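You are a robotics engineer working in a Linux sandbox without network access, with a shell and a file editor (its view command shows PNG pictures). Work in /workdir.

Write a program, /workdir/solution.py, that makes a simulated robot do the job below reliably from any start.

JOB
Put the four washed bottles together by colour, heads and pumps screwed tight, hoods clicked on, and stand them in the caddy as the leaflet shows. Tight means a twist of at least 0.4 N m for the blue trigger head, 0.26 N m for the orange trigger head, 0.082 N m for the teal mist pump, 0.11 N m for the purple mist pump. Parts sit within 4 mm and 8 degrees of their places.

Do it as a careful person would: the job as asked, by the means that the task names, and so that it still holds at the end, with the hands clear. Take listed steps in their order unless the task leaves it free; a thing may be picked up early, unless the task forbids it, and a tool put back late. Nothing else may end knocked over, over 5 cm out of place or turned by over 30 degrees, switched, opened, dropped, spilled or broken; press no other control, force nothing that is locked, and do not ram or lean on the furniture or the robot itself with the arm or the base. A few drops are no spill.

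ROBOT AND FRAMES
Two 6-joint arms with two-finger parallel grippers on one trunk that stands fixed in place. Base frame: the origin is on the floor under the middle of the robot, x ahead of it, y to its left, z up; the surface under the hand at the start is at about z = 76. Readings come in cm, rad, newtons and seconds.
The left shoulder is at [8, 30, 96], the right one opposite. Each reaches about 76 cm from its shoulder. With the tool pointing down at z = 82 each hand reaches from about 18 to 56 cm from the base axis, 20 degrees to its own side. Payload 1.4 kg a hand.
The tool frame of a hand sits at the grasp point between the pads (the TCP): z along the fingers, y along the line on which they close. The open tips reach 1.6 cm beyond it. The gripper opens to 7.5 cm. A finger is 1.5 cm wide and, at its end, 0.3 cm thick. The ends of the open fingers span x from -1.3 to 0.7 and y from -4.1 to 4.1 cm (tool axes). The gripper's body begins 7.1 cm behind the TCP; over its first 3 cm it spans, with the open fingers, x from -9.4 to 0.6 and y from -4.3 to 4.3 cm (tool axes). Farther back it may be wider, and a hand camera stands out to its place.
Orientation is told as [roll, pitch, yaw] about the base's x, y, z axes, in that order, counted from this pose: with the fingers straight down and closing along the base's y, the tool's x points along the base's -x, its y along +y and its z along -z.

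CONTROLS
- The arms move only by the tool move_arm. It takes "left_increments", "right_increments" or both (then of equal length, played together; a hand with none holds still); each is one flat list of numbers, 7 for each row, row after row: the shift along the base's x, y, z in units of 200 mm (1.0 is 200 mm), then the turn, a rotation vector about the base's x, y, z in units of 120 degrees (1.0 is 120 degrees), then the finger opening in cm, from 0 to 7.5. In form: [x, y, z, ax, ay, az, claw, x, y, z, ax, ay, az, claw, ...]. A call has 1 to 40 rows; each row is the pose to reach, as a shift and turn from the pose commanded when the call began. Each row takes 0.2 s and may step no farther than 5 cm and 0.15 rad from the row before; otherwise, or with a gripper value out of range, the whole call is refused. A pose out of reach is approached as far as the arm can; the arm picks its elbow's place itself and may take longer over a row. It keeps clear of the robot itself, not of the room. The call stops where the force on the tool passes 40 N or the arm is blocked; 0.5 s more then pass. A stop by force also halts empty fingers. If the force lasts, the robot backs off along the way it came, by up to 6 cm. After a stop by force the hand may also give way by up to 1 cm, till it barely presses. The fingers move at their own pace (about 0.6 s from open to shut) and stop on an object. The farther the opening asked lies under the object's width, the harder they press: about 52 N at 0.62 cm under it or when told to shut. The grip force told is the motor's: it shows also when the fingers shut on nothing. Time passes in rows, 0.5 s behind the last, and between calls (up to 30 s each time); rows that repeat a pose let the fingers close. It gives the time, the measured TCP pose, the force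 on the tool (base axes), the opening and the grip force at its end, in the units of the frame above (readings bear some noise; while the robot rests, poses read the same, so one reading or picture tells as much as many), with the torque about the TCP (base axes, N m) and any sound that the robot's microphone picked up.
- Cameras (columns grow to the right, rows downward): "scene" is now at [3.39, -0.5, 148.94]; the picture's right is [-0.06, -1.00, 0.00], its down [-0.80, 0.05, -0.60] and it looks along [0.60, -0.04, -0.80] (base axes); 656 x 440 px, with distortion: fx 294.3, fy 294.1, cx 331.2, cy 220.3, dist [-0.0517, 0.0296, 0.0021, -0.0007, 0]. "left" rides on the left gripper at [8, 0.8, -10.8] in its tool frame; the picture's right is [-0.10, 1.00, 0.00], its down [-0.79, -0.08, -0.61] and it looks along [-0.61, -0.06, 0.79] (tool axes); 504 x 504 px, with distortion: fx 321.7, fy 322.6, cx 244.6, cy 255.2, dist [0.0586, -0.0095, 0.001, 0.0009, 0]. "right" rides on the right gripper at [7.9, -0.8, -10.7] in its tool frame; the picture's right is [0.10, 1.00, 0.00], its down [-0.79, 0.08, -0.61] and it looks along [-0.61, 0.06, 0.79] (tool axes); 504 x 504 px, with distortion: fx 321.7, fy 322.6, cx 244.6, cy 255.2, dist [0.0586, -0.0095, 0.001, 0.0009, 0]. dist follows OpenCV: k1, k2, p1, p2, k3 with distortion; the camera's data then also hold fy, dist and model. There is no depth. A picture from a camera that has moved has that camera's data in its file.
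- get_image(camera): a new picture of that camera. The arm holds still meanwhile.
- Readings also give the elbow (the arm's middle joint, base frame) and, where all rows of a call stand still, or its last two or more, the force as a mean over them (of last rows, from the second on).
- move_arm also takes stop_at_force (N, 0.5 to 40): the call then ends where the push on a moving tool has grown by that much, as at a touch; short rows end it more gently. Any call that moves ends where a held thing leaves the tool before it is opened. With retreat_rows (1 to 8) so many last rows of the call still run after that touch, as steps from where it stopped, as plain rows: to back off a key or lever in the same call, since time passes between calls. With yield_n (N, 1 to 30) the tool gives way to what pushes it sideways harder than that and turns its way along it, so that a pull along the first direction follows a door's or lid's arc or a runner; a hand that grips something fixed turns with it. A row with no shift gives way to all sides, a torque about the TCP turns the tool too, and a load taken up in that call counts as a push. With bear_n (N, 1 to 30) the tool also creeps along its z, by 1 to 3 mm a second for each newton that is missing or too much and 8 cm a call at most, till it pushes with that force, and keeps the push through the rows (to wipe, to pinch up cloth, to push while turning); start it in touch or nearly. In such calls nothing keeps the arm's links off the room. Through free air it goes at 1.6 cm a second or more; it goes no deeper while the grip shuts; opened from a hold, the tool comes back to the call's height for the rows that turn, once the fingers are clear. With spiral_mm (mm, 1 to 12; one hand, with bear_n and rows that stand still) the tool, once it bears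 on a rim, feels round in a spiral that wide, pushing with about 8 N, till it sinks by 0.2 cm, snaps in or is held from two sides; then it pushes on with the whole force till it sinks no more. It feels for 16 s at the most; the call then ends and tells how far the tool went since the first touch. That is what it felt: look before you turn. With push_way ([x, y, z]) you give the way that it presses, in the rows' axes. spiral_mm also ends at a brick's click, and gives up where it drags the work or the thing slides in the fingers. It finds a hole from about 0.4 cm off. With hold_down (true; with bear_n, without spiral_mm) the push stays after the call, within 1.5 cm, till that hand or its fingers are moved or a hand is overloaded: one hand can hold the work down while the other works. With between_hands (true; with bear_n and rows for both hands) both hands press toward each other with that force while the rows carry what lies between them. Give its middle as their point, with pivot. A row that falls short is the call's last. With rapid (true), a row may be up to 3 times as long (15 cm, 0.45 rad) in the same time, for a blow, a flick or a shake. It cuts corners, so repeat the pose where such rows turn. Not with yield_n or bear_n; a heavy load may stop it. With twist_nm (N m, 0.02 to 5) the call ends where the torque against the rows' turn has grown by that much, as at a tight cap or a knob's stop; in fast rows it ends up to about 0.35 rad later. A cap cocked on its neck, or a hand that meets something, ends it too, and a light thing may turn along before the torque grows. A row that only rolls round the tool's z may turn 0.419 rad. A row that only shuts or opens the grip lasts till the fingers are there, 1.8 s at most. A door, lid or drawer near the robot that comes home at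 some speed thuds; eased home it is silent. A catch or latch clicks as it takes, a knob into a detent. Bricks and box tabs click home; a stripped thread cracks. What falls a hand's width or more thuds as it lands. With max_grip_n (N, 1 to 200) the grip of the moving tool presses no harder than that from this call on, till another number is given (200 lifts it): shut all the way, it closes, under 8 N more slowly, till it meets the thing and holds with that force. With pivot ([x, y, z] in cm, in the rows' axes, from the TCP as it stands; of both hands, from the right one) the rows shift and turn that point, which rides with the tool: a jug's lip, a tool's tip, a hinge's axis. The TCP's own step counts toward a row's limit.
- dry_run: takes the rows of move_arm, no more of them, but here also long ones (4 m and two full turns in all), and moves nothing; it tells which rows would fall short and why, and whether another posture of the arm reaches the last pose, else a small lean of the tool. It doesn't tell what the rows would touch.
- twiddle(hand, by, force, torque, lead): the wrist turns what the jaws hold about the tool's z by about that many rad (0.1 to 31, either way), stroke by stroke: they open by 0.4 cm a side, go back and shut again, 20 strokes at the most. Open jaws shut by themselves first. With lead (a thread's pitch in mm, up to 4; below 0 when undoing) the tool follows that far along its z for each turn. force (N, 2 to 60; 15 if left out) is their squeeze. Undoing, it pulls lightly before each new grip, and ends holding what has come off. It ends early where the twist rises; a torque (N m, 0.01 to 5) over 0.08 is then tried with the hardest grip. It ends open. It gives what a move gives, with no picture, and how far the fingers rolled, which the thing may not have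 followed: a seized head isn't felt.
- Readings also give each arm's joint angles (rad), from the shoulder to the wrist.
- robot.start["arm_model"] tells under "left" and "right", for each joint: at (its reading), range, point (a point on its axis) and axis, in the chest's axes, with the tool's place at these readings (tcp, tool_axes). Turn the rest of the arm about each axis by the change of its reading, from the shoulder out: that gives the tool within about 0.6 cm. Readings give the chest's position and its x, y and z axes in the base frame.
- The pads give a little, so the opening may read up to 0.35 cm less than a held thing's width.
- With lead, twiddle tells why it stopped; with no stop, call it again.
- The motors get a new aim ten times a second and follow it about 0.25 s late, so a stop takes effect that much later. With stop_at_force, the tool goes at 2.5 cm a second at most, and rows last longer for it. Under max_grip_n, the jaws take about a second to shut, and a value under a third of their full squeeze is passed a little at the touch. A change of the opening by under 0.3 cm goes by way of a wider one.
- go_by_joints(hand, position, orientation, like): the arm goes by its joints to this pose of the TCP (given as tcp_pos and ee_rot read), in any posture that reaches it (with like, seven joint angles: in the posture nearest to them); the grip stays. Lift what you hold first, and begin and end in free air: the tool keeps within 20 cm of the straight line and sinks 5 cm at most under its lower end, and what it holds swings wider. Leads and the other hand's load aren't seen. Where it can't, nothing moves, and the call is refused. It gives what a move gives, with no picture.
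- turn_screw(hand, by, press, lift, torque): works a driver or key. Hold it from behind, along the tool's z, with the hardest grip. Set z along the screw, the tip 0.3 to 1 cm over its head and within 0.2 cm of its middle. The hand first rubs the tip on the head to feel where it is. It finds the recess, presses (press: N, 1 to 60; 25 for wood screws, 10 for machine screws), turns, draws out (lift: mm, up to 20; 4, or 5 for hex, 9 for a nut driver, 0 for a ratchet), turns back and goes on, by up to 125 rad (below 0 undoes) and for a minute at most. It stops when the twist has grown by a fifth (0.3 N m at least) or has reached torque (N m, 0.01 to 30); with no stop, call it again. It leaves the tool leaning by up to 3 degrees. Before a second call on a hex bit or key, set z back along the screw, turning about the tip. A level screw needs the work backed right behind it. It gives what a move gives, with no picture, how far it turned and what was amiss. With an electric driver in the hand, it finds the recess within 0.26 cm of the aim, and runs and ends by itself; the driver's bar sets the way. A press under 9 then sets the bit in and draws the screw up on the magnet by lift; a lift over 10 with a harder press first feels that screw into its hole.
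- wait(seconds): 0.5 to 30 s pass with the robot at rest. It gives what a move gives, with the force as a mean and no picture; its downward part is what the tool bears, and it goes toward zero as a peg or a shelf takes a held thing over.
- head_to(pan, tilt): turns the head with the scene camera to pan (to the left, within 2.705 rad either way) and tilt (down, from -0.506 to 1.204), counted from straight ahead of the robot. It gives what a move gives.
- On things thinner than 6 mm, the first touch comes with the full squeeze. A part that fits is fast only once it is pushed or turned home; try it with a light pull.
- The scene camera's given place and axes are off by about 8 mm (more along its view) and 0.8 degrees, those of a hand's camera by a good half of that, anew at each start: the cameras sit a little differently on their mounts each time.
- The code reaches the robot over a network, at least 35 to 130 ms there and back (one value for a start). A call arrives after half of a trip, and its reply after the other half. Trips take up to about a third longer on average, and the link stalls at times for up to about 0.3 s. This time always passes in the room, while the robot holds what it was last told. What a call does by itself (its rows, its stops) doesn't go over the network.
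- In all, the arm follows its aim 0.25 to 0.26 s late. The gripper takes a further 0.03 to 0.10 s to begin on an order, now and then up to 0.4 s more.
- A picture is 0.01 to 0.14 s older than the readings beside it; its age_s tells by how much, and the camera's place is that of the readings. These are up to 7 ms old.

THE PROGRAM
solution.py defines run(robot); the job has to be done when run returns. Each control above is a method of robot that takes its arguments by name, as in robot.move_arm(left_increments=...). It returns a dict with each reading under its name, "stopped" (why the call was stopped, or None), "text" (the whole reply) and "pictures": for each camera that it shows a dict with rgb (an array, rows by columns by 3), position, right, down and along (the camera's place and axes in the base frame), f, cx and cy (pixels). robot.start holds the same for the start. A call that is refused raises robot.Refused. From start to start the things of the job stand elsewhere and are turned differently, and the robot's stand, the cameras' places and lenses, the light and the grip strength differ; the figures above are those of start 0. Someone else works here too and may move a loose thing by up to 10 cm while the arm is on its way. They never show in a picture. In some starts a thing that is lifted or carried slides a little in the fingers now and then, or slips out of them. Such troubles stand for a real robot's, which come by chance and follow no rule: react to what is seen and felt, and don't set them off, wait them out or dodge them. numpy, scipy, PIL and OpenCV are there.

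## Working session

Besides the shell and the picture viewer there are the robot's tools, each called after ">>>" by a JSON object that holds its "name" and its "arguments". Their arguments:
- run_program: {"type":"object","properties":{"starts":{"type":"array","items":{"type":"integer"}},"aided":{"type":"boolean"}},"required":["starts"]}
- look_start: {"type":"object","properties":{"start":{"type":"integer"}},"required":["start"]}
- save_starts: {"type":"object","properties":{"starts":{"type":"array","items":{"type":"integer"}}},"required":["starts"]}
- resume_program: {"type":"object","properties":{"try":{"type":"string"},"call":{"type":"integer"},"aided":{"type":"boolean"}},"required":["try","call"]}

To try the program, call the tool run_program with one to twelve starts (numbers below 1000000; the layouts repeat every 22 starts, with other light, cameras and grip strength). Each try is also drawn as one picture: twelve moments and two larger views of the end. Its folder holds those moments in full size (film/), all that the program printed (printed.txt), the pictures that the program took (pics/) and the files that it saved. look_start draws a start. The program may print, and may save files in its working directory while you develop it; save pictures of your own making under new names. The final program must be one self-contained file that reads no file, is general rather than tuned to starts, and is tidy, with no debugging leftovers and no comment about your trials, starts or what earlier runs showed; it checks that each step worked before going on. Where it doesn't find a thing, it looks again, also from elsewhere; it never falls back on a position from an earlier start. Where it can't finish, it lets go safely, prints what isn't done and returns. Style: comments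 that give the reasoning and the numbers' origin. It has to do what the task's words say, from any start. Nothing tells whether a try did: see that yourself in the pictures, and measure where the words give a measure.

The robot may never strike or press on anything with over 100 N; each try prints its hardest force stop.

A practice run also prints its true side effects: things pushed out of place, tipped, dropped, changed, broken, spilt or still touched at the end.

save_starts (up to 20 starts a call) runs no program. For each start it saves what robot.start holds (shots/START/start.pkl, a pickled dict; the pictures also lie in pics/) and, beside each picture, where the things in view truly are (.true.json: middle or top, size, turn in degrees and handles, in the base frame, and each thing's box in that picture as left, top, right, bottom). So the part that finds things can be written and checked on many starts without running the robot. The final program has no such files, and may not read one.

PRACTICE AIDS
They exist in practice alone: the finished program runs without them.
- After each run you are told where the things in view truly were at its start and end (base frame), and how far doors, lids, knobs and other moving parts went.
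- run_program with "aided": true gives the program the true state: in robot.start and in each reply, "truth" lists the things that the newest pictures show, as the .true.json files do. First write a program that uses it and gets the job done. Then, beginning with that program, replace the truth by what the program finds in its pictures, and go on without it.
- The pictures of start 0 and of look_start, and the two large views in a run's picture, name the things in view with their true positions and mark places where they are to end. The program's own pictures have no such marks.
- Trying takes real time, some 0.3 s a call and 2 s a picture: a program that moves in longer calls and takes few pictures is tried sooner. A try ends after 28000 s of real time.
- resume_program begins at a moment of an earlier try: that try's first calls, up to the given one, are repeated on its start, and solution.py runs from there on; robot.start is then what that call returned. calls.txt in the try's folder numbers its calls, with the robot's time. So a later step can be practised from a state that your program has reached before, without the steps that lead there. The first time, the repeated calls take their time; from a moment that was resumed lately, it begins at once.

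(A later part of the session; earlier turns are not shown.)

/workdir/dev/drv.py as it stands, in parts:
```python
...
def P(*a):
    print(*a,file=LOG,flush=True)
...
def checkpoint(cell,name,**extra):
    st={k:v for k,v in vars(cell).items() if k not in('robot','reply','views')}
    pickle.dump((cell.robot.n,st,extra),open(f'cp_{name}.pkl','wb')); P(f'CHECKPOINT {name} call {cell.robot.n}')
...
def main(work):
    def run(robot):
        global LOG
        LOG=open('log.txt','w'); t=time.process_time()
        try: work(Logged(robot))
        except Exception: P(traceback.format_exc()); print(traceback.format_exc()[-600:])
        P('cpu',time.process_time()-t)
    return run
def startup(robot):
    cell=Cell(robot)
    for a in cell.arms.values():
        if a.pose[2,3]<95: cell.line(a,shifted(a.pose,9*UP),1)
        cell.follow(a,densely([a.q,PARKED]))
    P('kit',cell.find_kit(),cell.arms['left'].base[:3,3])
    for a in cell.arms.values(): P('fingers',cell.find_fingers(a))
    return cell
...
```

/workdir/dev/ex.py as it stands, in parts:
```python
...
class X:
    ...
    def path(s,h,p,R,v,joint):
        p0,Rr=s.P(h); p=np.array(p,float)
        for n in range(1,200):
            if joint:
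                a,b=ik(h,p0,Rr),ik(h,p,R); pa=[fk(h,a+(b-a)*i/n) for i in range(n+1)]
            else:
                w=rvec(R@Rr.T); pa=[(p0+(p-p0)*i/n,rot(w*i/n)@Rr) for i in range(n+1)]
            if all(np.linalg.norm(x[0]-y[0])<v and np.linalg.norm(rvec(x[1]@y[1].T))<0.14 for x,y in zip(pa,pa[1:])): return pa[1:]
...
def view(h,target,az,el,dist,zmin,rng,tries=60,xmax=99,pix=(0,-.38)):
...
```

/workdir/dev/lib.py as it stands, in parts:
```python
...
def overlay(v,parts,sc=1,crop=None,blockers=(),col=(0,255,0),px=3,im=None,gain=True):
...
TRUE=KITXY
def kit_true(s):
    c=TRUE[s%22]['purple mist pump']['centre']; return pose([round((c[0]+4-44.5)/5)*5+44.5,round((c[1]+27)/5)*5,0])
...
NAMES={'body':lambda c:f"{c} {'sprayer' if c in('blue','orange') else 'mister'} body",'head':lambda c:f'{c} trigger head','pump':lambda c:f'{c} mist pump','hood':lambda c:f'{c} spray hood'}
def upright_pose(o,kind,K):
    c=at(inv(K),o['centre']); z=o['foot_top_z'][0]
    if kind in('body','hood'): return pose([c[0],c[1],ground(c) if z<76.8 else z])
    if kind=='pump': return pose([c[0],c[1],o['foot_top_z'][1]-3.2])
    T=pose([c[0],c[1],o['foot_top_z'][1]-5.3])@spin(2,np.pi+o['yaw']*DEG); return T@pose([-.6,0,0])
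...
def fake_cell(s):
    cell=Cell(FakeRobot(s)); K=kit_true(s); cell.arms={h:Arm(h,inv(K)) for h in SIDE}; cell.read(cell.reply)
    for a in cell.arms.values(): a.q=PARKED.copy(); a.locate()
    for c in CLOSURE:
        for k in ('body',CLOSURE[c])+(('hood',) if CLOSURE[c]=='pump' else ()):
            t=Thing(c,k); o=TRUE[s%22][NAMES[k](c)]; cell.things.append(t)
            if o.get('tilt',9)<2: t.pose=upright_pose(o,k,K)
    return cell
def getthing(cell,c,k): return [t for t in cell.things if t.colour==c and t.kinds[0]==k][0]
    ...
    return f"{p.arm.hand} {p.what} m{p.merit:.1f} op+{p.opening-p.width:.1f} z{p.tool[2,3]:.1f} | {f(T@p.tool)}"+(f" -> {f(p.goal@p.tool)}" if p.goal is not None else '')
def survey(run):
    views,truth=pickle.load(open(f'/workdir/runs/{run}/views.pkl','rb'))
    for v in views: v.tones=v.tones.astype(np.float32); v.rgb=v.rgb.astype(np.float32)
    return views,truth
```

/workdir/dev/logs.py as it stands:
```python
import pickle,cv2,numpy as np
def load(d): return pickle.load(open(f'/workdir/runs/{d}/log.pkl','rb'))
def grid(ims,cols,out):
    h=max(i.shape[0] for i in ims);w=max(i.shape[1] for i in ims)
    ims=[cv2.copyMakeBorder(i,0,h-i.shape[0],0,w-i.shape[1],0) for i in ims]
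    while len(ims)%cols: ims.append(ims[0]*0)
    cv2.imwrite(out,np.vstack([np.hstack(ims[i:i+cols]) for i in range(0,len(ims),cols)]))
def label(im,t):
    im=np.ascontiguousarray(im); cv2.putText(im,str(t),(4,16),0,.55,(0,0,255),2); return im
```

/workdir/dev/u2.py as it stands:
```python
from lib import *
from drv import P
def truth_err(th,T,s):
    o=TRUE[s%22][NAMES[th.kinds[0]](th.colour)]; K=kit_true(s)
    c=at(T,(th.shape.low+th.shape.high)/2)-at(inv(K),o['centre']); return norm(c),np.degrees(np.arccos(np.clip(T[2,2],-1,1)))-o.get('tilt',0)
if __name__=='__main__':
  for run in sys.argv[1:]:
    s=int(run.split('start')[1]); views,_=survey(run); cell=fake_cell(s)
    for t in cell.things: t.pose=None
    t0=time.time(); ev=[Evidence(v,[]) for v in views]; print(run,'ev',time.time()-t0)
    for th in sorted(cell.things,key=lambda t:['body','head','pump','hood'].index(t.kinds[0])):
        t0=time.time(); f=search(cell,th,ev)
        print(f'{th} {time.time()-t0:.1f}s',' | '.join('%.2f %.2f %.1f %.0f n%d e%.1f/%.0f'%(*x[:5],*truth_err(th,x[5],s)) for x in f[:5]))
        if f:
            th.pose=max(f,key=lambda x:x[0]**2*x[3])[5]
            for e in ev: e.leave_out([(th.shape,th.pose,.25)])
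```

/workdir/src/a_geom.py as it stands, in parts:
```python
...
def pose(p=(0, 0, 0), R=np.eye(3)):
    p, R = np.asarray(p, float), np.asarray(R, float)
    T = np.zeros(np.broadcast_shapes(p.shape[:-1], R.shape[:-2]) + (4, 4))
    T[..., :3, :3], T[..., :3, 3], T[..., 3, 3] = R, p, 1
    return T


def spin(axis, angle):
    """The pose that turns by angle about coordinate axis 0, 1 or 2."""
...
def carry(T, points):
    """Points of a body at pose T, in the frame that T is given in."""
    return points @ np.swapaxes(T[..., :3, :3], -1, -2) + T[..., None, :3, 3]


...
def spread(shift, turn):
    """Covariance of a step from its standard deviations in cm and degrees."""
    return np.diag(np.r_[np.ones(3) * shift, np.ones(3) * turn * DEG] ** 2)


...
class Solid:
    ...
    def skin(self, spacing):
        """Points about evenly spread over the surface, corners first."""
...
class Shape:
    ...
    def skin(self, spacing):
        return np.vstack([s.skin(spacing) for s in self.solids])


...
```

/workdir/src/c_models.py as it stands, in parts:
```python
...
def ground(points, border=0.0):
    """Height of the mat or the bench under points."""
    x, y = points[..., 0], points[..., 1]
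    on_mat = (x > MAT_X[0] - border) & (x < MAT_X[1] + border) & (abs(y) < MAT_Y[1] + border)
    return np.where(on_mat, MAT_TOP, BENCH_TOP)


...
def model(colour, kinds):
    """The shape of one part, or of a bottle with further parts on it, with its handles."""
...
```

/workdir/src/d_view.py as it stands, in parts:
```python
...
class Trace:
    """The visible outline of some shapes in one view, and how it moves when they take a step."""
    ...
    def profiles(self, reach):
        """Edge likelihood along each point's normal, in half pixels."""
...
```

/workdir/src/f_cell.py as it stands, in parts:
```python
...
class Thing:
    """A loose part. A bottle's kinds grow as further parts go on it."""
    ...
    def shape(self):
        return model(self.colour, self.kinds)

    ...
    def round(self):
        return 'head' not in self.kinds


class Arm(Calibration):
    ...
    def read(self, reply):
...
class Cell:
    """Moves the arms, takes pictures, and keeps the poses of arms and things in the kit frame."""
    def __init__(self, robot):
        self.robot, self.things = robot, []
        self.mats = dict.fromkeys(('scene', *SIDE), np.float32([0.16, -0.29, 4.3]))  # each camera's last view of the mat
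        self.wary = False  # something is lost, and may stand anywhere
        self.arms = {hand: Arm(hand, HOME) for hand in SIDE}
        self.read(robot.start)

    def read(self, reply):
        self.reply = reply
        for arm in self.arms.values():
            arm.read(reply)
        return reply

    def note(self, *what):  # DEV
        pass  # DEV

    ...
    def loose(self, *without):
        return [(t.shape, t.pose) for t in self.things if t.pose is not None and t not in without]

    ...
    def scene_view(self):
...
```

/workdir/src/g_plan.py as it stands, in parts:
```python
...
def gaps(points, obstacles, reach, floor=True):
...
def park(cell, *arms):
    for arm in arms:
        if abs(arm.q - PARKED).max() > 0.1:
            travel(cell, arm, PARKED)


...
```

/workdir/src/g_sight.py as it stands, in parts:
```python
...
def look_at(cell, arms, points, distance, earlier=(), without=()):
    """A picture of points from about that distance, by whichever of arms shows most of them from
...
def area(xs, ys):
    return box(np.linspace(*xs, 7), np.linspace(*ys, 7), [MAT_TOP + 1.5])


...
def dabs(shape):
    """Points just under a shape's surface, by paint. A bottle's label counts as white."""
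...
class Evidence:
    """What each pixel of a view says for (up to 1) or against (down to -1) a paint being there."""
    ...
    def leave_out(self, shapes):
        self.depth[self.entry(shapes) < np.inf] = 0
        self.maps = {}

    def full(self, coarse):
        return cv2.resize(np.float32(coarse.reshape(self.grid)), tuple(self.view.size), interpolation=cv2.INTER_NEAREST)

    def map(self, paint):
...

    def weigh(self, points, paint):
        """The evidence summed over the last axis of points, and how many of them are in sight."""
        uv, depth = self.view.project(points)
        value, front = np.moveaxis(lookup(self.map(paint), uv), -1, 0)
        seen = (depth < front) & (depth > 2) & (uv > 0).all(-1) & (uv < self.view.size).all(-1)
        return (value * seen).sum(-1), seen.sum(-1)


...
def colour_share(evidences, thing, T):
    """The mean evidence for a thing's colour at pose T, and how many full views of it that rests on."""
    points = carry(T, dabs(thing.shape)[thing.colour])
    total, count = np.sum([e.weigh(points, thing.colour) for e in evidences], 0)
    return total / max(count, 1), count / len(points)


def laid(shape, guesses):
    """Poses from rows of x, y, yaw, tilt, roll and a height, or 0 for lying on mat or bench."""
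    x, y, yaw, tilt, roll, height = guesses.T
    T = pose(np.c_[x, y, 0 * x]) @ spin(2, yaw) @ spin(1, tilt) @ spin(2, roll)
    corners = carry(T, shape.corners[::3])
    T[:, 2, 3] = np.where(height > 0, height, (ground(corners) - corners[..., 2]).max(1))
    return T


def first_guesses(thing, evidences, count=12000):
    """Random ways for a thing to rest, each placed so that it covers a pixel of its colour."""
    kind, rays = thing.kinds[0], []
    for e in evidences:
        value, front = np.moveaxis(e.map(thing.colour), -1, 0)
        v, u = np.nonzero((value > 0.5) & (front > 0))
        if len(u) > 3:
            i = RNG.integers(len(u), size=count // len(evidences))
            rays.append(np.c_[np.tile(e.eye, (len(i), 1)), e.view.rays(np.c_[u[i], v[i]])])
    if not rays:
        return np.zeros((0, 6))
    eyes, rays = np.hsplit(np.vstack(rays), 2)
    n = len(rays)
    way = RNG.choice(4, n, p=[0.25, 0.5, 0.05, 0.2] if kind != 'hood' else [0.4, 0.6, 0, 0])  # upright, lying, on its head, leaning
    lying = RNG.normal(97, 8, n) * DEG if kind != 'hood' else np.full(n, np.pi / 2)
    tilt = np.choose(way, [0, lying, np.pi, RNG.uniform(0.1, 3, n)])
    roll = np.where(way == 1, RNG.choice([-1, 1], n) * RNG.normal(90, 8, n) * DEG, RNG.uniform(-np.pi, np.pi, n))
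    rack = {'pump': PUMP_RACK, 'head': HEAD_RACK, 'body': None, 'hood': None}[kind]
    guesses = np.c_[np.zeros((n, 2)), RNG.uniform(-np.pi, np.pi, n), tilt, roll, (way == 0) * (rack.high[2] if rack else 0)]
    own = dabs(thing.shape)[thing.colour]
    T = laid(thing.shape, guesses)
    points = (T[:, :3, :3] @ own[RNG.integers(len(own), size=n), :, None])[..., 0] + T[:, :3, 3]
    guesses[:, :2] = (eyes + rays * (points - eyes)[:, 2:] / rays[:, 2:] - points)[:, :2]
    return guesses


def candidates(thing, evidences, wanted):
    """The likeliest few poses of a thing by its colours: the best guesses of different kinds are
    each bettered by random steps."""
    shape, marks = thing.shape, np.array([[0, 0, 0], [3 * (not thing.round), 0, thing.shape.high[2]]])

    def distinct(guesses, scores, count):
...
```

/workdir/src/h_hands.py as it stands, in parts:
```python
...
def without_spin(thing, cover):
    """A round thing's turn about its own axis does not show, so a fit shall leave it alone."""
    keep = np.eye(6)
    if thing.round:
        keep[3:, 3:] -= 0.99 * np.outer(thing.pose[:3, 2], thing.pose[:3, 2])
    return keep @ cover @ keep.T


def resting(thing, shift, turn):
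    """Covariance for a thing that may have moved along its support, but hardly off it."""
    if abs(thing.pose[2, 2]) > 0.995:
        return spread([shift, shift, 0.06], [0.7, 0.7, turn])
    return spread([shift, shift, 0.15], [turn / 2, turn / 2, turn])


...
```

```bash
cd /workdir/dev; cat > u3.py <<'E'
from lib import *
ims=[]
for run in sys.argv[1:]:
    s=int(run.split('start')[1]); views,_=survey(run); cell=fake_cell(s)
    for v in views:
        t=Trace(v,LANDMARKS,np.zeros(3),[(a,b,.2) for a,b in cell.loose()],5); off,lk=t.profiles(1.5); sup=(lk.max(1)>.3).mean()
        f=Fit([v],LANDMARKS,v.pose[:3,3],spread(.5,1),[(a,b,.2) for a,b in cell.loose()])
        print(run,v.pose[:3,3],'sup %.2f n%d refit %.2f'%(sup,len(t.uv),f.support),at(f.move,[0,0,78])-[0,0,78])
        im=overlay(v,LANDMARKS+cell.loose()); ims.append(im[:440,:504])
grid(ims[:6],3,'../v/a.png')
E
python3 u3.py 018_start{2,14,0,1,4,9}
```

```text
018_start2 [-42.44   3.9  147.25] sup 0.99 n916 refit 0.96 [-0.   -0.    0.01]
018_start2 [-19.39  51.11 107.75] sup 1.00 n399 refit 0.95 [-0.04 -0.02  0.06]
018_start2 [-32.69  24.66 103.83] sup 0.97 n505 refit 0.90 [-0.   -0.02  0.01]
018_start2 [-23.53 -50.28 105.86] sup 0.98 n677 refit 0.90 [-0.01 -0.    0.01]
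018_start2 [ -6.34 -34.89 116.03] sup 0.95 n503 refit 0.85 [ 0.    0.   -0.01]
018_start2 [-30.74 -24.75 105.71] sup 1.00 n712 refit 0.90 [ 0.01 -0.01  0.03]
018_start14 [-47.02   4.31 149.06] sup 0.99 n790 refit 0.96 [ 0.01 -0.01 -0.01]
018_start14 [-18.63  57.54 104.19] sup 0.99 n486 refit 0.93 [-0.01 -0.03  0.01]
018_start14 [-31.14  38.78 106.24] sup 0.98 n563 refit 0.90 [-0.   -0.    0.01]
018_start14 [-25.41 -39.56 108.76] sup 0.98 n641 refit 0.88 [-0.02  0.01  0.02]
018_start14 [-29.27 -26.9  105.77] sup 0.99 n736 refit 0.93 [-0.01  0.    0.05]
018_start14 [-29.95 -18.53 104.4 ] sup 0.98 n770 refit 0.87 [-0.01 -0.01  0.02]
018_start0 [-46.22  -0.89 150.17] sup 0.99 n785 refit 0.95 [ 0.02  0.   -0.03]
018_start0 [-16.91  43.95 106.82] sup 1.00 n319 refit 0.99 [ 0. -0. -0.]
018_start0 [-19.76  28.51 114.05] sup 0.99 n388 refit 0.94 [ 0.01 -0.01 -0.03]
018_start0 [-17.71 -52.4  108.64] sup 0.99 n616 refit 0.86 [-0.03  0.01  0.01]
018_start0 [-28.32 -32.59 106.47] sup 1.00 n664 refit 0.93 [ 0.   -0.    0.01]
018_start0 [-26.96 -27.27 108.52] sup 0.99 n744 refit 0.93 [-0.    0.01  0.04]
018_start1 [-45.97  11.22 148.76] sup 0.99 n697 refit 0.94 [-0.03  0.01  0.05]
018_start1 [-21.32  57.33 103.74] sup 0.99 n466 refit 0.96 [-0.04 -0.04  0.02]
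018_start1 [-29.21  36.91 105.84] sup 0.97 n417 refit 0.94 [ 0.08 -0.   -0.12]
018_start1 [-25.5  -38.48 108.27] sup 0.99 n662 refit 0.92 [0.03 0.01 0.04]
018_start1 [-32.13 -22.03 104.81] sup 0.99 n809 refit 0.91 [ 0.01 -0.01  0.01]
018_start1 [-26.78 -17.65 109.75] sup 0.98 n768 refit 0.92 [-0.03 -0.01  0.04]
018_start4 [-46.19   6.21 147.97] sup 0.99 n738 refit 0.96 [-0.01 -0.    0.03]
018_start4 [ -4.65  57.47 108.07] sup 0.97 n339 refit 0.95 [-0.05  0.02  0.  ]
018_start4 [-34.6   35.15 104.45] sup 0.98 n609 refit 0.87 [-0.03  0.01  0.03]
018_start4 [-25.2  -40.52 107.83] sup 1.00 n795 refit 0.92 [ 0.02  0.   -0.02]
018_start4 [-30.3  -23.19 104.46] sup 0.98 n756 refit 0.90 [-0.05  0.02  0.07]
018_start4 [-23.91 -28.26 108.13] sup 1.00 n570 refit 0.93 [-0.   -0.02  0.03]
018_start9 [-40.61  12.5  148.7 ] sup 1.00 n694 refit 0.93 [-0.01 -0.    0.03]
018_start9 [  4.67  52.31 106.02] sup 1.00 n298 refit 1.00 [-0.03  0.    0.04]
018_start9 [-21.09  50.25 105.23] sup 1.00 n533 refit 0.97 [-0.01  0.02  0.03]
018_start9 [-24.6  -39.29 107.67] sup 0.99 n839 refit 0.90 [0.01 0.   0.  ]
018_start9 [  4.94 -26.94 110.71] sup 0.98 n495 refit 0.93 [-0.01  0.    0.01]
018_start9 [-30.5  -26.27 108.33] sup 1.00 n689 refit 0.97 [-0.04 -0.01  0.07]
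```

View /workdir/v/a.png

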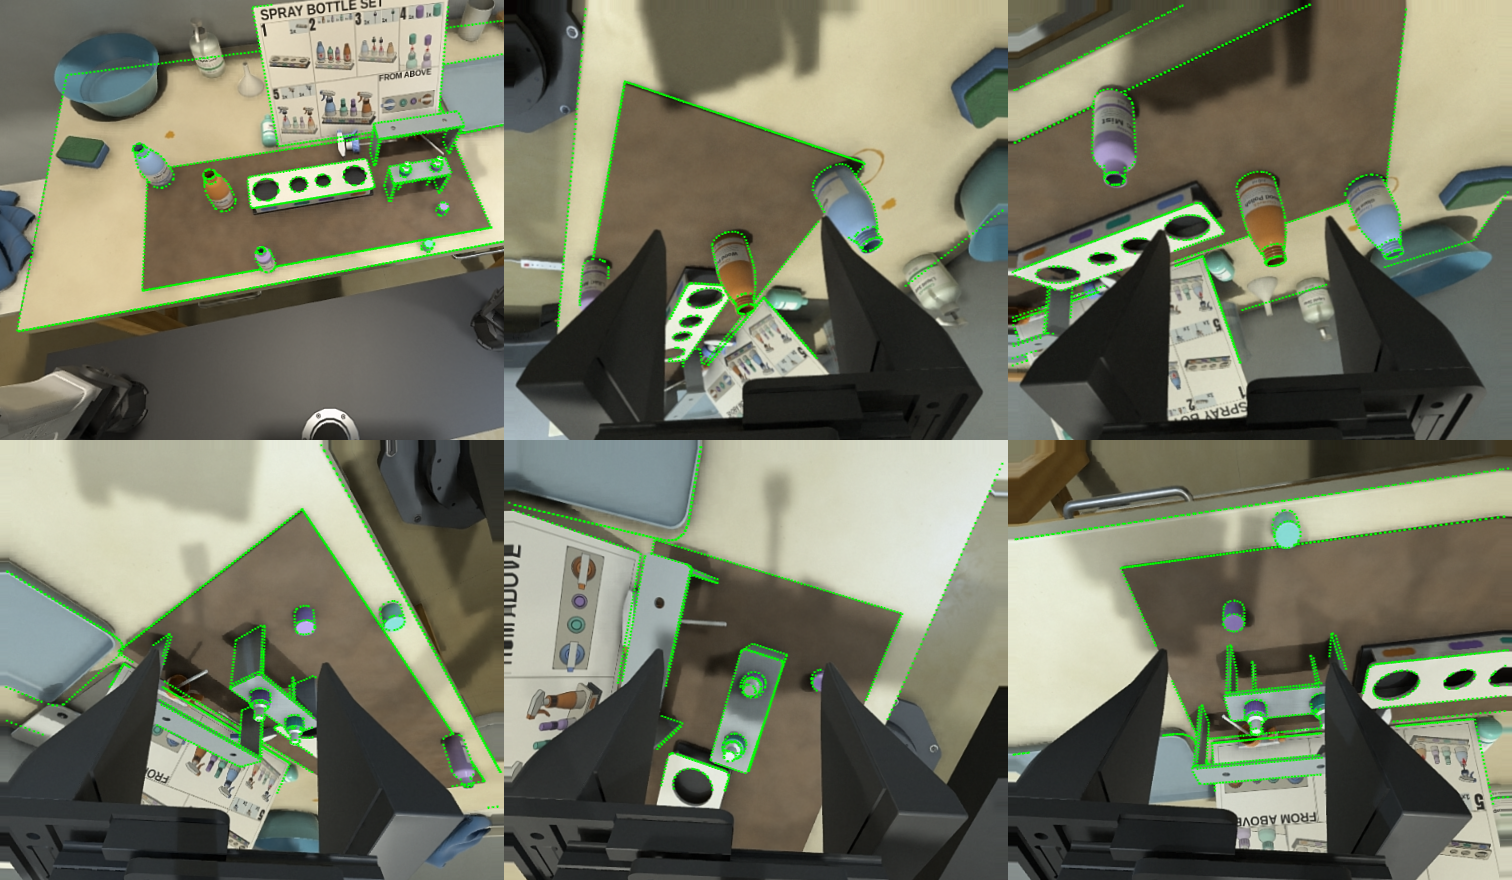

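```bash
cd /workdir; python3 - <<'E'
s=open('src/g_sight.py').read()
i=s.index('def laid(')
s=s[:i]+'''def laid(shape, guesses):
    """Poses from rows of x, y, yaw, tilt, roll and a height, or 0 for lying on mat or bench."""
    x, y, yaw, tilt, roll, height = guesses.T
    T = pose(np.c_[x, y, 0 * x]) @ spin(2, yaw) @ spin(1, tilt) @ spin(2, roll)
    corners = carry(T, shape.corners[::3])
    T[:, 2, 3] = np.where(height > 0, height, (ground(corners) - corners[..., 2]).max(1))
    return T


def ways_to_rest(thing):
    """Each as the mean and spread of the tilt in degrees, the height (see laid), how many poses of
    that kind are tried on the edges, and a handicap for the rarer kinds."""
    leaning = (90, 60, 0, 4, 0.08)
    return {'body': [(0, 0, 0, 2, 0), (0, 0, CADDY_FLOOR, 1, 0.03), (95, 7, 0, 4, 0), leaning],
            'hood': [(0, 0, 0, 2, 0), (90, 0, 0, 3, 0.02)],
            'pump': [(0, 0, PUMP_RACK.high[2], 1, 0), (100, 8, 0, 4, 0), leaning],
            'head': [(0, 0, HEAD_RACK.high[2], 2, 0), (98, 9, 0, 8, 0), (180, 0, 0, 2, 0.03), leaning]}[thing.kinds[0]]


def candidates(thing, evidences, way):
    """The likeliest poses for one way to rest, by colour: random ones that each cover a pixel of
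    the thing's colour, the best of them bettered by random steps."""
    shape, (tilt, loose, height, wanted, _) = thing.shape, way
    marks = np.array([[0, 0, 0], [3 * (not thing.round), 0, shape.high[2]]])

    def distinct(guesses, scores, count):
        chosen, places = [], carry(laid(shape, guesses), marks)
        while len(chosen) < count and scores.max() > 0:
            chosen.append(scores.argmax())
            scores[norm(places - places[chosen[-1]], axis=2).max(1) < 0.15 * shape.high[2] + 0.6] = 0
        return guesses[chosen]

    rays = np.vstack([e.rays_through(thing.colour, 600 * wanted // len(evidences) + 100) for e in evidences])
    eyes, rays, n = rays[:, :3], rays[:, 3:], len(rays)
    if n == 0:
        return []
    roll = RNG.choice([-90, 90], n) + RNG.normal(0, loose, n)  # a head lies on its side
    guesses = np.c_[np.zeros((n, 2)), RNG.uniform(-np.pi, np.pi, n), RNG.normal(tilt, loose, n) * DEG, roll * DEG, np.full(n, height)]
    own, T = dabs(shape)[thing.colour], laid(shape, guesses)
    points = (T[:, :3, :3] @ own[RNG.integers(len(own), size=n), :, None])[..., 0] + T[:, :3, 3]
    guesses[:, :2] = (eyes + rays * (points - eyes)[:, 2:] / rays[:, 2:] - points)[:, :2]
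    guesses = distinct(guesses, weigh(evidences, shape, laid(shape, guesses)), 4 * wanted)
    if not len(guesses):
        return []
    for size in (1, 0.7, 0.5, 0.3, 0.2):
        steps = RNG.normal(size=(50, len(guesses), 6)) * size * [0.6, 0.6, 0.3, 0.15 * (loose > 0), 0.2, 0]
        steps[0] = 0
        trials = guesses + steps
        trials[..., 3] = np.clip(trials[..., 3], (tilt - 2 * loose) * DEG, (tilt + 2 * loose) * DEG)
        scores = weigh(evidences, shape, laid(shape, trials.reshape(-1, 6))).reshape(len(steps), -1)
        guesses, scores = trials[scores.argmax(0), np.arange(len(guesses))], scores.max(0)
    # What is raised or leans needs something to rest on, and nothing reaches deep into the furniture.
    points = carry(laid(shape, guesses), shape.skin(1.0))
    gap = gaps(points, FIXTURES, 2, False).min(1)
    scores[(gap > 1.2) & (height > 0 or loose > 20) | (gap < -1) & (height == 0)] = 0
    return laid(shape, distinct(guesses, scores, wanted))


def search(cell, thing, evidences):
    """Finds a thing in the views: colours propose poses, and edges choose among them."""
    views, found = [e.view for e in evidences], []
    blockers = [(s, T, 0.03) for s, T in FURNITURE + cell.loose(thing)]
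    for way in ways_to_rest(thing):
        for T in candidates(thing, evidences, way):
            thing.pose = T
            cover = without_spin(thing, resting(thing, 0.35, 8))
            fit = Fit(views, [(thing.shape, T)], thing.middle, cover, blockers, 3)
            share, sight = colour_share(evidences, thing, fit.move @ T)
            score = weigh(evidences, thing.shape, fit.move @ T)
            found.append((fit.support - way[4], share, sight, score, fit.count, fit.move @ T))
    thing.pose = None
    return found
'''
s=s.replace('''    def weigh(self, points, paint):''','''    def rays_through(self, colour, count):
        """Rows of the eye and a ray through a random pixel of that colour."""
        value, front = np.moveaxis(self.map(colour), -1, 0)
        pixels = np.argwhere((value > 0.5) & (front > 0))[:, ::-1]
        pixels = pixels[RNG.integers(len(pixels), size=count)] if len(pixels) > 3 else pixels[:0]
        return np.c_[np.tile(self.eye, (len(pixels), 1)), self.view.rays(pixels)]

    def weigh(self, points, paint):''')
open('src/g_sight.py','w').write(s)
s=open('dev/u2.py').read()
s=s.replace("f=search(cell,th,ev)","f=sorted(search(cell,th,ev),key=lambda x:-x[0]*min(1,x[1]*2+.2)*min(1,x[3]/max(y[3] for y in [x])+0))").replace("f[:5]","f[:3]").replace("max(f,key=lambda x:x[0]**2*x[3])[5]","f[0][5]")
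s=s.replace("key=lambda x:-x[0]*min(1,x[1]*2+.2)*min(1,x[3]/max(y[3] for y in [x])+0)","key=lambda x:-x[0]-.3*min(x[1],.5)-.1*min(x[2],2)")
open('dev/u2.py','w').write(s)
E
cd dev; (python3 u2.py 018_start2 018_start14 018_start0 > /tmp/o1 &  python3 u2.py 018_start1 018_start4 018_start9 >/tmp/o2; wait); cat /tmp/o1 /tmp/o2
```

```text
018_start2 ev 0.32923293113708496
teal body 1.4s 0.79 0.78 4.7 84 n156 e0.7/-0 | 0.65 0.79 4.8 87 n178 e4.6/2 | 0.62 0.54 4.8 60 n175 e4.4/6
purple body 0.9s 0.91 0.79 3.0 56 n194 e0.2/1 | 0.49 0.32 2.2 8 n172 e41.2/0 | 0.54 0.23 1.3 -2 n156 e41.5/1
blue body 0.8s 0.96 0.64 2.9 63 n247 e0.2/1 | 0.35 0.18 2.8 18 n182 e6.9/86 | 0.29 0.30 2.8 31 n197 e7.1/77
orange body 1.1s 0.87 0.86 3.0 93 n276 e0.2/1 | 0.38 0.60 3.0 61 n255 e2.6/29 | 0.37 0.65 3.0 67 n261 e2.6/35
blue head 2.0s 0.59 0.14 2.7 42 n290 e7.8/17 | 0.53 0.26 2.3 28 n233 e5.6/39 | 0.58 0.10 1.9 23 n281 e4.2/19
orange head 1.0s 0.89 0.25 3.1 49 n384 e0.1/1 | 0.55 0.05 2.4 7 n276 e9.6/-22 | 0.42 0.08 3.0 10 n307 e1.8/-14
teal pump 0.7s 0.96 0.52 3.5 27 n195 e0.1/0 | 0.47 0.97 3.0 46 n206 e16.8/82 | 0.44 0.93 3.0 45 n252 e17.2/78
purple pump 0.7s 0.89 0.41 4.0 32 n224 e0.1/0 | 0.45 0.97 3.2 39 n223 e7.0/85 | 0.45 0.98 3.1 35 n231 e10.0/110
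teal hood 0.4s 1.00 0.81 3.0 41 n90 e0.1/0 | 0.69 0.56 3.0 29 n87 e0.3/84 | 0.66 0.66 3.0 34 n88 e0.3/90
purple hood 0.3s 0.98 0.92 3.4 53 n103 e0.1/0 | 0.68 0.69 3.4 40 n105 e0.1/89 | 0.65 0.57 3.4 33 n103 e0.3/93
018_start14 ev 0.2788712978363037
teal body 1.0s 0.96 0.88 2.7 65 n195 e0.1/1 | 0.62 0.48 1.5 -1 n178 e19.3/0 | 0.51 0.39 1.5 1 n181 e17.2/1
purple body 0.7s 0.58 0.50 1.6 -1 n208 e58.3/-90 | 0.37 0.47 4.0 43 n219 e68.5/17 | 0.36 0.48 4.0 43 n224 e68.5/-6
blue body 0.8s 0.98 0.58 3.0 65 n261 e0.2/1 | 0.59 0.54 3.0 54 n257 e0.9/15 | 0.43 0.52 3.0 53 n234 e2.9/33
orange body 0.9s 0.90 0.90 2.5 89 n262 e0.3/1 | 0.39 0.82 3.0 89 n254 e4.1/110 | 0.30 0.49 3.0 50 n270 e3.7/81
blue head 0.6s 
orange head 2.1s 0.95 0.60 2.4 122 n394 e0.2/-0 | 0.72 0.49 2.8 110 n375 e3.8/21 | 0.65 0.39 2.8 92 n377 e3.9/21
teal pump 0.7s 0.93 0.66 3.8 48 n196 e0.1/0 | 0.37 0.95 4.0 54 n275 e13.2/120 | 0.37 0.97 4.0 53 n323 e13.6/109
purple pump 0.7s 0.94 0.14 0.2 25 n196 e0.1/0 | 0.43 0.99 4.0 56 n232 e9.6/115 | 0.42 0.96 4.0 53 n259 e10.0/113
teal hood 0.3s 1.00 0.94 4.0 64 n127 e0.1/0 | 0.64 0.77 4.0 52 n127 e0.2/89 | 0.62 0.72 4.0 49 n129 e0.3/90
purple hood 0.3s 1.00 0.97 4.0 66 n120 e0.0/0 | 0.75 0.84 4.0 57 n118 e0.2/88 | 0.73 0.77 4.0 53 n118 e0.3/92
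018_start0 ev 0.2791156768798828
teal body 0.9s 0.98 0.97 2.1 54 n127 e0.1/0 | 0.53 0.49 3.0 26 n137 e3.0/82 | 0.56 0.40 1.4 -1 n126 e28.9/1
purple body 0.8s 0.90 0.60 3.0 45 n187 e0.1/0 | 0.54 0.44 2.2 11 n184 e62.7/1 | 0.45 -0.06 1.7 -18 n180 e62.8/0
blue body 1.0s 0.91 0.53 2.7 41 n275 e0.2/1 | 0.62 0.10 2.5 -7 n216 e43.8/0 | 0.53 0.05 2.4 -12 n211 e44.0/0
orange body 0.8s 0.86 0.90 2.8 98 n273 e0.1/0 | 0.44 0.81 3.0 94 n279 e4.2/86 | 0.42 0.78 3.0 88 n276 e4.1/113
blue head 0.8s 0.87 0.70 2.2 86 n276 e0.1/1 | 0.63 0.63 2.1 72 n280 e0.6/8 | 0.55 0.41 2.1 49 n260 e2.4/17
orange head 1.9s 0.85 0.74 2.4 99 n423 e0.2/0 | 0.65 0.41 2.3 53 n354 e1.3/7 | 0.62 0.45 3.0 71 n343 e4.1/21
teal pump 0.7s 0.91 0.67 2.1 20 n135 e0.1/0 | 0.41 0.94 3.2 34 n211 e12.8/90 | 0.37 0.97 3.1 35 n249 e13.3/97
purple pump 0.6s 0.93 0.47 3.8 42 n227 e0.1/0 | 0.36 0.92 4.9 60 n331 e14.3/102 | 0.34 0.89 4.8 62 n302 e12.1/101
teal hood 0.3s 1.00 0.89 3.4 51 n97 e0.1/0 | 0.81 0.77 3.1 40 n96 e0.1/91 | 0.58 0.75 3.2 41 n89 e0.5/90
purple hood 0.3s 1.00 0.83 4.9 70 n139 e0.1/0 | 0.72 0.72 4.8 59 n136 e0.2/94 | 0.70 0.52 4.9 43 n137 e0.4/93
018_start1 ev 0.3140983581542969
teal body 1.2s 0.69 0.79 3.0 52 n141 e0.3/0 | 0.57 0.36 4.0 27 n192 e41.1/118 | 0.47 0.43 4.0 26 n208 e42.2/91
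purple body 0.9s 0.86 0.25 3.0 16 n130 e0.1/0 | 0.46 0.47 2.2 8 n209 e43.7/0 | 0.46 0.34 1.8 -6 n201 e43.8/1
blue body 0.9s 0.97 0.65 2.5 60 n264 e0.3/1 | 0.69 0.52 2.5 46 n131 e49.3/112 | 0.29 0.51 2.3 41 n207 e6.3/76
orange body 1.1s 0.87 0.86 2.1 71 n201 e0.2/1 | 0.35 0.56 3.6 68 n246 e4.2/78 | 0.33 0.69 2.8 66 n208 e2.2/64
blue head 2.1s 0.85 0.74 3.0 137 n356 e0.3/1 | 0.74 0.74 3.0 135 n351 e0.4/0 | 0.65 0.52 2.8 83 n263 e2.5/15
orange head 0.8s 0.47 0.26 2.8 41 n321 e5.2/17 | 0.47 -0.20 1.6 -19 n295 e7.7/62 | 0.31 0.10 3.3 19 n325 e4.7/24
teal pump 0.9s 0.94 0.60 2.5 24 n232 e0.1/0 | 0.52 0.92 3.2 35 n171 e4.8/117 | 0.50 0.90 3.0 32 n224 e6.2/113
purple pump 0.7s 0.91 0.48 3.9 38 n241 e0.1/0 | 0.44 0.79 5.4 46 n328 e13.8/120 | 0.43 0.80 5.4 50 n312 e13.6/123
teal hood 0.3s 0.99 0.83 3.4 48 n90 e0.1/0 | 0.84 0.76 3.4 43 n94 e0.2/89 | 0.84 0.67 3.2 37 n91 e0.3/89
purple hood 0.3s 0.97 0.77 5.3 70 n146 e0.1/0 | 0.62 0.42 5.6 40 n145 e0.1/89 | 0.64 0.37 5.7 36 n145 e0.2/91
018_start4 ev 0.2713463306427002
teal body 1.0s 0.96 0.86 3.0 48 n179 e0.2/1 | 0.57 0.44 1.9 -0 n214 e46.4/0 | 0.52 0.56 2.8 15 n221 e46.5/1
purple body 0.7s 0.95 0.54 2.6 30 n136 e0.2/1 | 0.46 0.34 2.4 4 n216 e46.5/0 | 0.46 -0.15 1.8 -25 n221 e46.9/2
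blue body 0.9s 0.94 0.43 2.7 41 n227 e0.3/1 | 0.49 0.19 4.4 15 n347 e58.1/0 | 0.46 0.28 3.2 24 n305 e57.5/30
orange body 0.8s 0.96 0.86 2.1 70 n163 e0.2/0 | 0.51 0.68 2.2 58 n191 e4.8/88 | 0.48 0.56 2.2 47 n184 e4.8/99
blue head 1.4s 0.89 0.63 4.5 165 n535 e0.1/0 | 0.88 0.63 4.5 164 n560 e0.1/0 | 0.64 0.66 4.1 154 n554 e0.5/5
orange head 1.9s 0.92 0.49 3.3 95 n318 e0.2/1 | 0.65 0.40 2.7 64 n270 e1.1/-10 | 0.61 0.39 3.3 75 n233 e6.9/4
teal pump 0.7s 0.94 0.63 4.8 59 n253 e0.1/0 | 0.48 0.91 4.6 67 n253 e19.5/108 | 0.47 0.88 4.5 63 n319 e16.4/115
purple pump 0.8s 0.95 0.36 3.9 42 n263 e0.1/0 | 0.43 0.99 4.1 51 n292 e7.7/87 | 0.37 0.98 4.1 54 n334 e11.3/101
teal hood 0.3s 0.92 0.79 4.6 61 n125 e0.2/1 | 0.90 0.79 4.5 60 n129 e0.2/-1 | 0.62 0.57 4.5 44 n134 e0.4/-12
purple hood 0.3s 0.99 0.95 4.4 70 n137 e0.1/0 | 0.67 0.76 4.3 56 n137 e0.3/89 | 0.65 0.69 4.4 51 n135 e0.3/89
018_start9 ev 0.27438974380493164
teal body 0.9s 0.93 0.90 1.6 25 n94 e0.1/0 | 0.58 0.32 1.3 -6 n174 e36.2/2 | 0.34 0.39 3.1 24 n209 e38.6/105
purple body 0.7s 0.92 0.73 2.1 30 n143 e0.3/1 | 0.52 0.26 4.6 30 n221 e51.2/108 | 0.52 0.24 4.4 26 n220 e51.1/101
blue body 0.9s 0.57 0.13 3.6 17 n217 e1.9/1 | 0.56 0.09 3.6 12 n212 e0.5/-6 | 0.56 0.04 3.5 6 n197 e1.0/-2
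orange body 0.8s 0.87 0.77 3.0 85 n282 e0.2/1 | 0.37 0.73 3.0 73 n253 e4.8/73 | 0.30 0.53 3.0 50 n255 e5.3/85
blue head 2.0s 0.90 0.48 3.4 93 n436 e0.1/1 | 0.64 0.34 3.2 61 n436 e0.7/7 | 0.47 0.28 2.1 31 n381 e2.1/18
orange head 1.8s 0.91 0.44 2.9 84 n502 e0.2/1 | 0.68 0.20 3.0 44 n498 e0.2/1 | 0.47 0.15 2.7 25 n440 e1.3/14
teal pump 0.6s 0.97 0.44 3.6 31 n232 e0.1/0 | 0.51 0.96 3.1 36 n251 e13.9/101 | 0.48 0.97 3.1 35 n251 e14.0/97
purple pump 0.6s 0.93 0.28 3.8 32 n246 e0.1/0 | 0.46 0.87 4.9 68 n317 e17.9/114 | 0.45 0.84 4.9 65 n293 e17.3/86
teal hood 0.3s 1.00 0.87 3.1 46 n91 e0.1/0 | 0.75 0.66 3.1 35 n91 e0.3/91 | 0.71 0.62 3.2 33 n91 e0.1/87
purple hood 0.3s 0.95 0.68 4.9 57 n125 e0.1/1 | 0.94 0.68 4.9 56 n125 e0.1/-1 | 0.94 0.66 4.9 55 n124 e0.1/1
```

```bash
cd /workdir; python3 - <<'E'
s=open('src/g_sight.py').read()
i=s.index('def search(')
s=s[:i]+'''def search(cell, thing, evidences):
    """Colours propose poses, and edges choose among them. Leaves the thing at the best pose and
    returns True if that is convincing, else at the most colourful one, or at None."""
    views, found = [e.view for e in evidences], []
    blockers = [(s, T, 0.03) for s, T in FURNITURE + cell.loose(thing)]
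    for way in ways_to_rest(thing):
        for thing.pose in candidates(thing, evidences, way):
            fit = Fit(views, [(thing.shape, thing.pose)], thing.middle, without_spin(thing, resting(thing, 0.35, 8)), blockers, 3)
            T = fit.move @ thing.pose
            share, sight = colour_share(evidences, thing, T)
            # A right pose finds edges under 85 to 100 % of its outline, a wrong one under 70 % at most.
            enough = fit.count > 40 and sight > 1.2 and share > (0.55 if thing.kinds == ('hood',) else 0.15)
            found.append((fit.support * enough - way[4], weigh(evidences, thing.shape, thing.pose), T, fit.move @ T))
    thing.pose = None
    if not found:
        return False
    best = max(found, key=lambda f: f[0])
    cell.note('text', thing, 'support', best[0])
    thing.pose = (best if best[0] > 0.76 else max(found, key=lambda f: f[1]))[2]
    return best[0] > 0.76


# Where to look when nothing hints at a thing: the left and right half, the racks, behind the
# caddy, the tray, and the bench's far left, its ends and its front edge.
AREAS = [area(*spans) for spans in (((-19, 22), (-8, 48)), ((-19, 14), (-46, -8)), ((0, 14), (-38, -14)), ((4, 15), (-16, 16)),
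                                    ((8, 34), (-70, -38)), ((12, 36), (6, 46)), ((-19, 10), (-72, -40)),
                                    ((-19, 14), (38, 60)), ((-19, -4), (-20, 20)))]


def survey(cell, lost):
    """Finds the things in lost, from as many places as it takes. Those that stay unseen keep no pose."""
    left, right = cell.arms['left'], cell.arms['right']
    for thing in lost:
        thing.pose = None
    lost, cell.wary = sorted(lost, key=lambda t: -len(dabs(t.shape)[t.colour])), True
    park(cell, left, right)
    views = [cell.scene_view()]
    for arm, points, distance in ((left, AREAS[0], 36), (left, AREAS[0], 36), (right, AREAS[1], 30), (right, AREAS[1], 30)):
        views += filter(None, [look_at(cell, [arm], points, distance, views)])
    cell.wary = False  # whatever stands tall has been seen by now
    evidences, areas = [], itertools.cycle(AREAS[2:])
    for count in range(16):
        evidences += [Evidence(view, cell.loose(*lost)) for view in views[len(evidences):]]
        # What is found is left out of the evidence, which may clear the way for another part of its colour.
        colours = set(CLOSURE)
        while colours:
            tried, colours = [t for t in lost if t.colour in colours], set()
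            for thing in tried:
                if search(cell, thing, evidences):
                    lost.remove(thing)
                    colours.add(thing.colour)
                    for evidence in evidences:
                        evidence.leave_out([(thing.shape, thing.pose, 0.25)])
        if not lost:
            return
        thing = lost[count % len(lost)]
        if thing.pose is not None and count % 3 < 2:
            points, distance = carry(thing.pose, np.vstack(list(dabs(thing.shape).values()))), 19
        else:
            points, distance = next(areas), 26
        views += filter(None, [look_at(cell, [left, right], points, distance, views, lost)])
    for thing in lost:
        thing.pose = None
'''
s=s.replace("600 * wanted // len(evidences) + 100","(600 * wanted + 120 * loose) // len(evidences) + 100")
open('src/g_sight.py','w').write(s)
s=open('src/f_cell.py').read()
s=s.replace('''        self.robot, self.things = robot, []
''','''        self.robot = robot
        self.things = [Thing(colour, kind) for colour, closure in CLOSURE.items()
                       for kind in ('body', closure, 'hood')[:3 if closure == 'pump' else 2]]
''')
open('src/f_cell.py','w').write(s)
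s=open('dev/lib.py').read()
s=s.replace("def survey(run)","def load_survey(run)")
s=s.replace('''    for c in CLOSURE:
        for k in ('body',CLOSURE[c])+(('hood',) if CLOSURE[c]=='pump' else ()):
            t=Thing(c,k); o=TRUE[s%22][NAMES[k](c)]; cell.things.append(t)
            if o.get('tilt',9)<2: t.pose=upright_pose(o,k,K)
''','''    for t in cell.things:
        o=TRUE[s%22][NAMES[t.kinds[0]](t.colour)]
        if o.get('tilt',9)<2: t.pose=upright_pose(o,t.kinds[0],K)
''')
s+='''def truth_err(th,T,s,truth=None):
    o=(truth or TRUE[s%22])[NAMES[th.kinds[0]](th.colour)]; K=kit_true(s); sh=model(th.colour,th.kinds[:1])
    c=at(T,(sh.low+sh.high)/2)-at(inv(K),o['centre']); return norm(c),np.degrees(np.arccos(np.clip(T[2,2],-1,1)))-o.get('tilt',0)
'''
open('dev/lib.py','w').write(s)
E
sed -i 's/=survey(run)/=load_survey(run)/' dev/u?.py
cat > solution.py <<'E'
import sys
sys.path.insert(0,'/workdir/dev')
from drv import *
def work(robot):
    cell=startup(robot); R,L=cell.arms['right'],cell.arms['left']; s=int(os.getcwd().split('start')[1])
    views=[]; hv,sv=Cell.hand_view,Cell.scene_view
    Cell.hand_view=lambda *a:(views.append(hv(*a)),P('view',views[-1].pose[:3,3]),views[-1])[2]; Cell.scene_view=lambda *a:(views.append(sv(*a)),views[-1])[1]
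    survey(cell,cell.things)
    P('RESULT',len(views),[(str(t),None if t.pose is None else np.round(truth_err(t,t.pose,s),1).tolist()) for t in cell.things])
    for t in cell.things:
        if t.kinds==('hood',) and t.pose is not None and t.pose[2,2]<.5:
            for k in range(3): look_at(cell,[R],carry(t.pose,t.shape.corners),16,views[5:],[t])
    park(cell,R,L)
    for v in views: v.cache={}; v.tones=v.tones.astype(np.float16); v.rgb=v.rgb.round().astype(np.uint8)
    pickle.dump((views,robot.truth),open('views.pkl','wb')); checkpoint(cell,'surveyed',reply=cell.reply)
run=main(work)
E
python3 -c "
import sys; sys.path.insert(0,'dev')
from lib import *"
```

```text
(no output)
```

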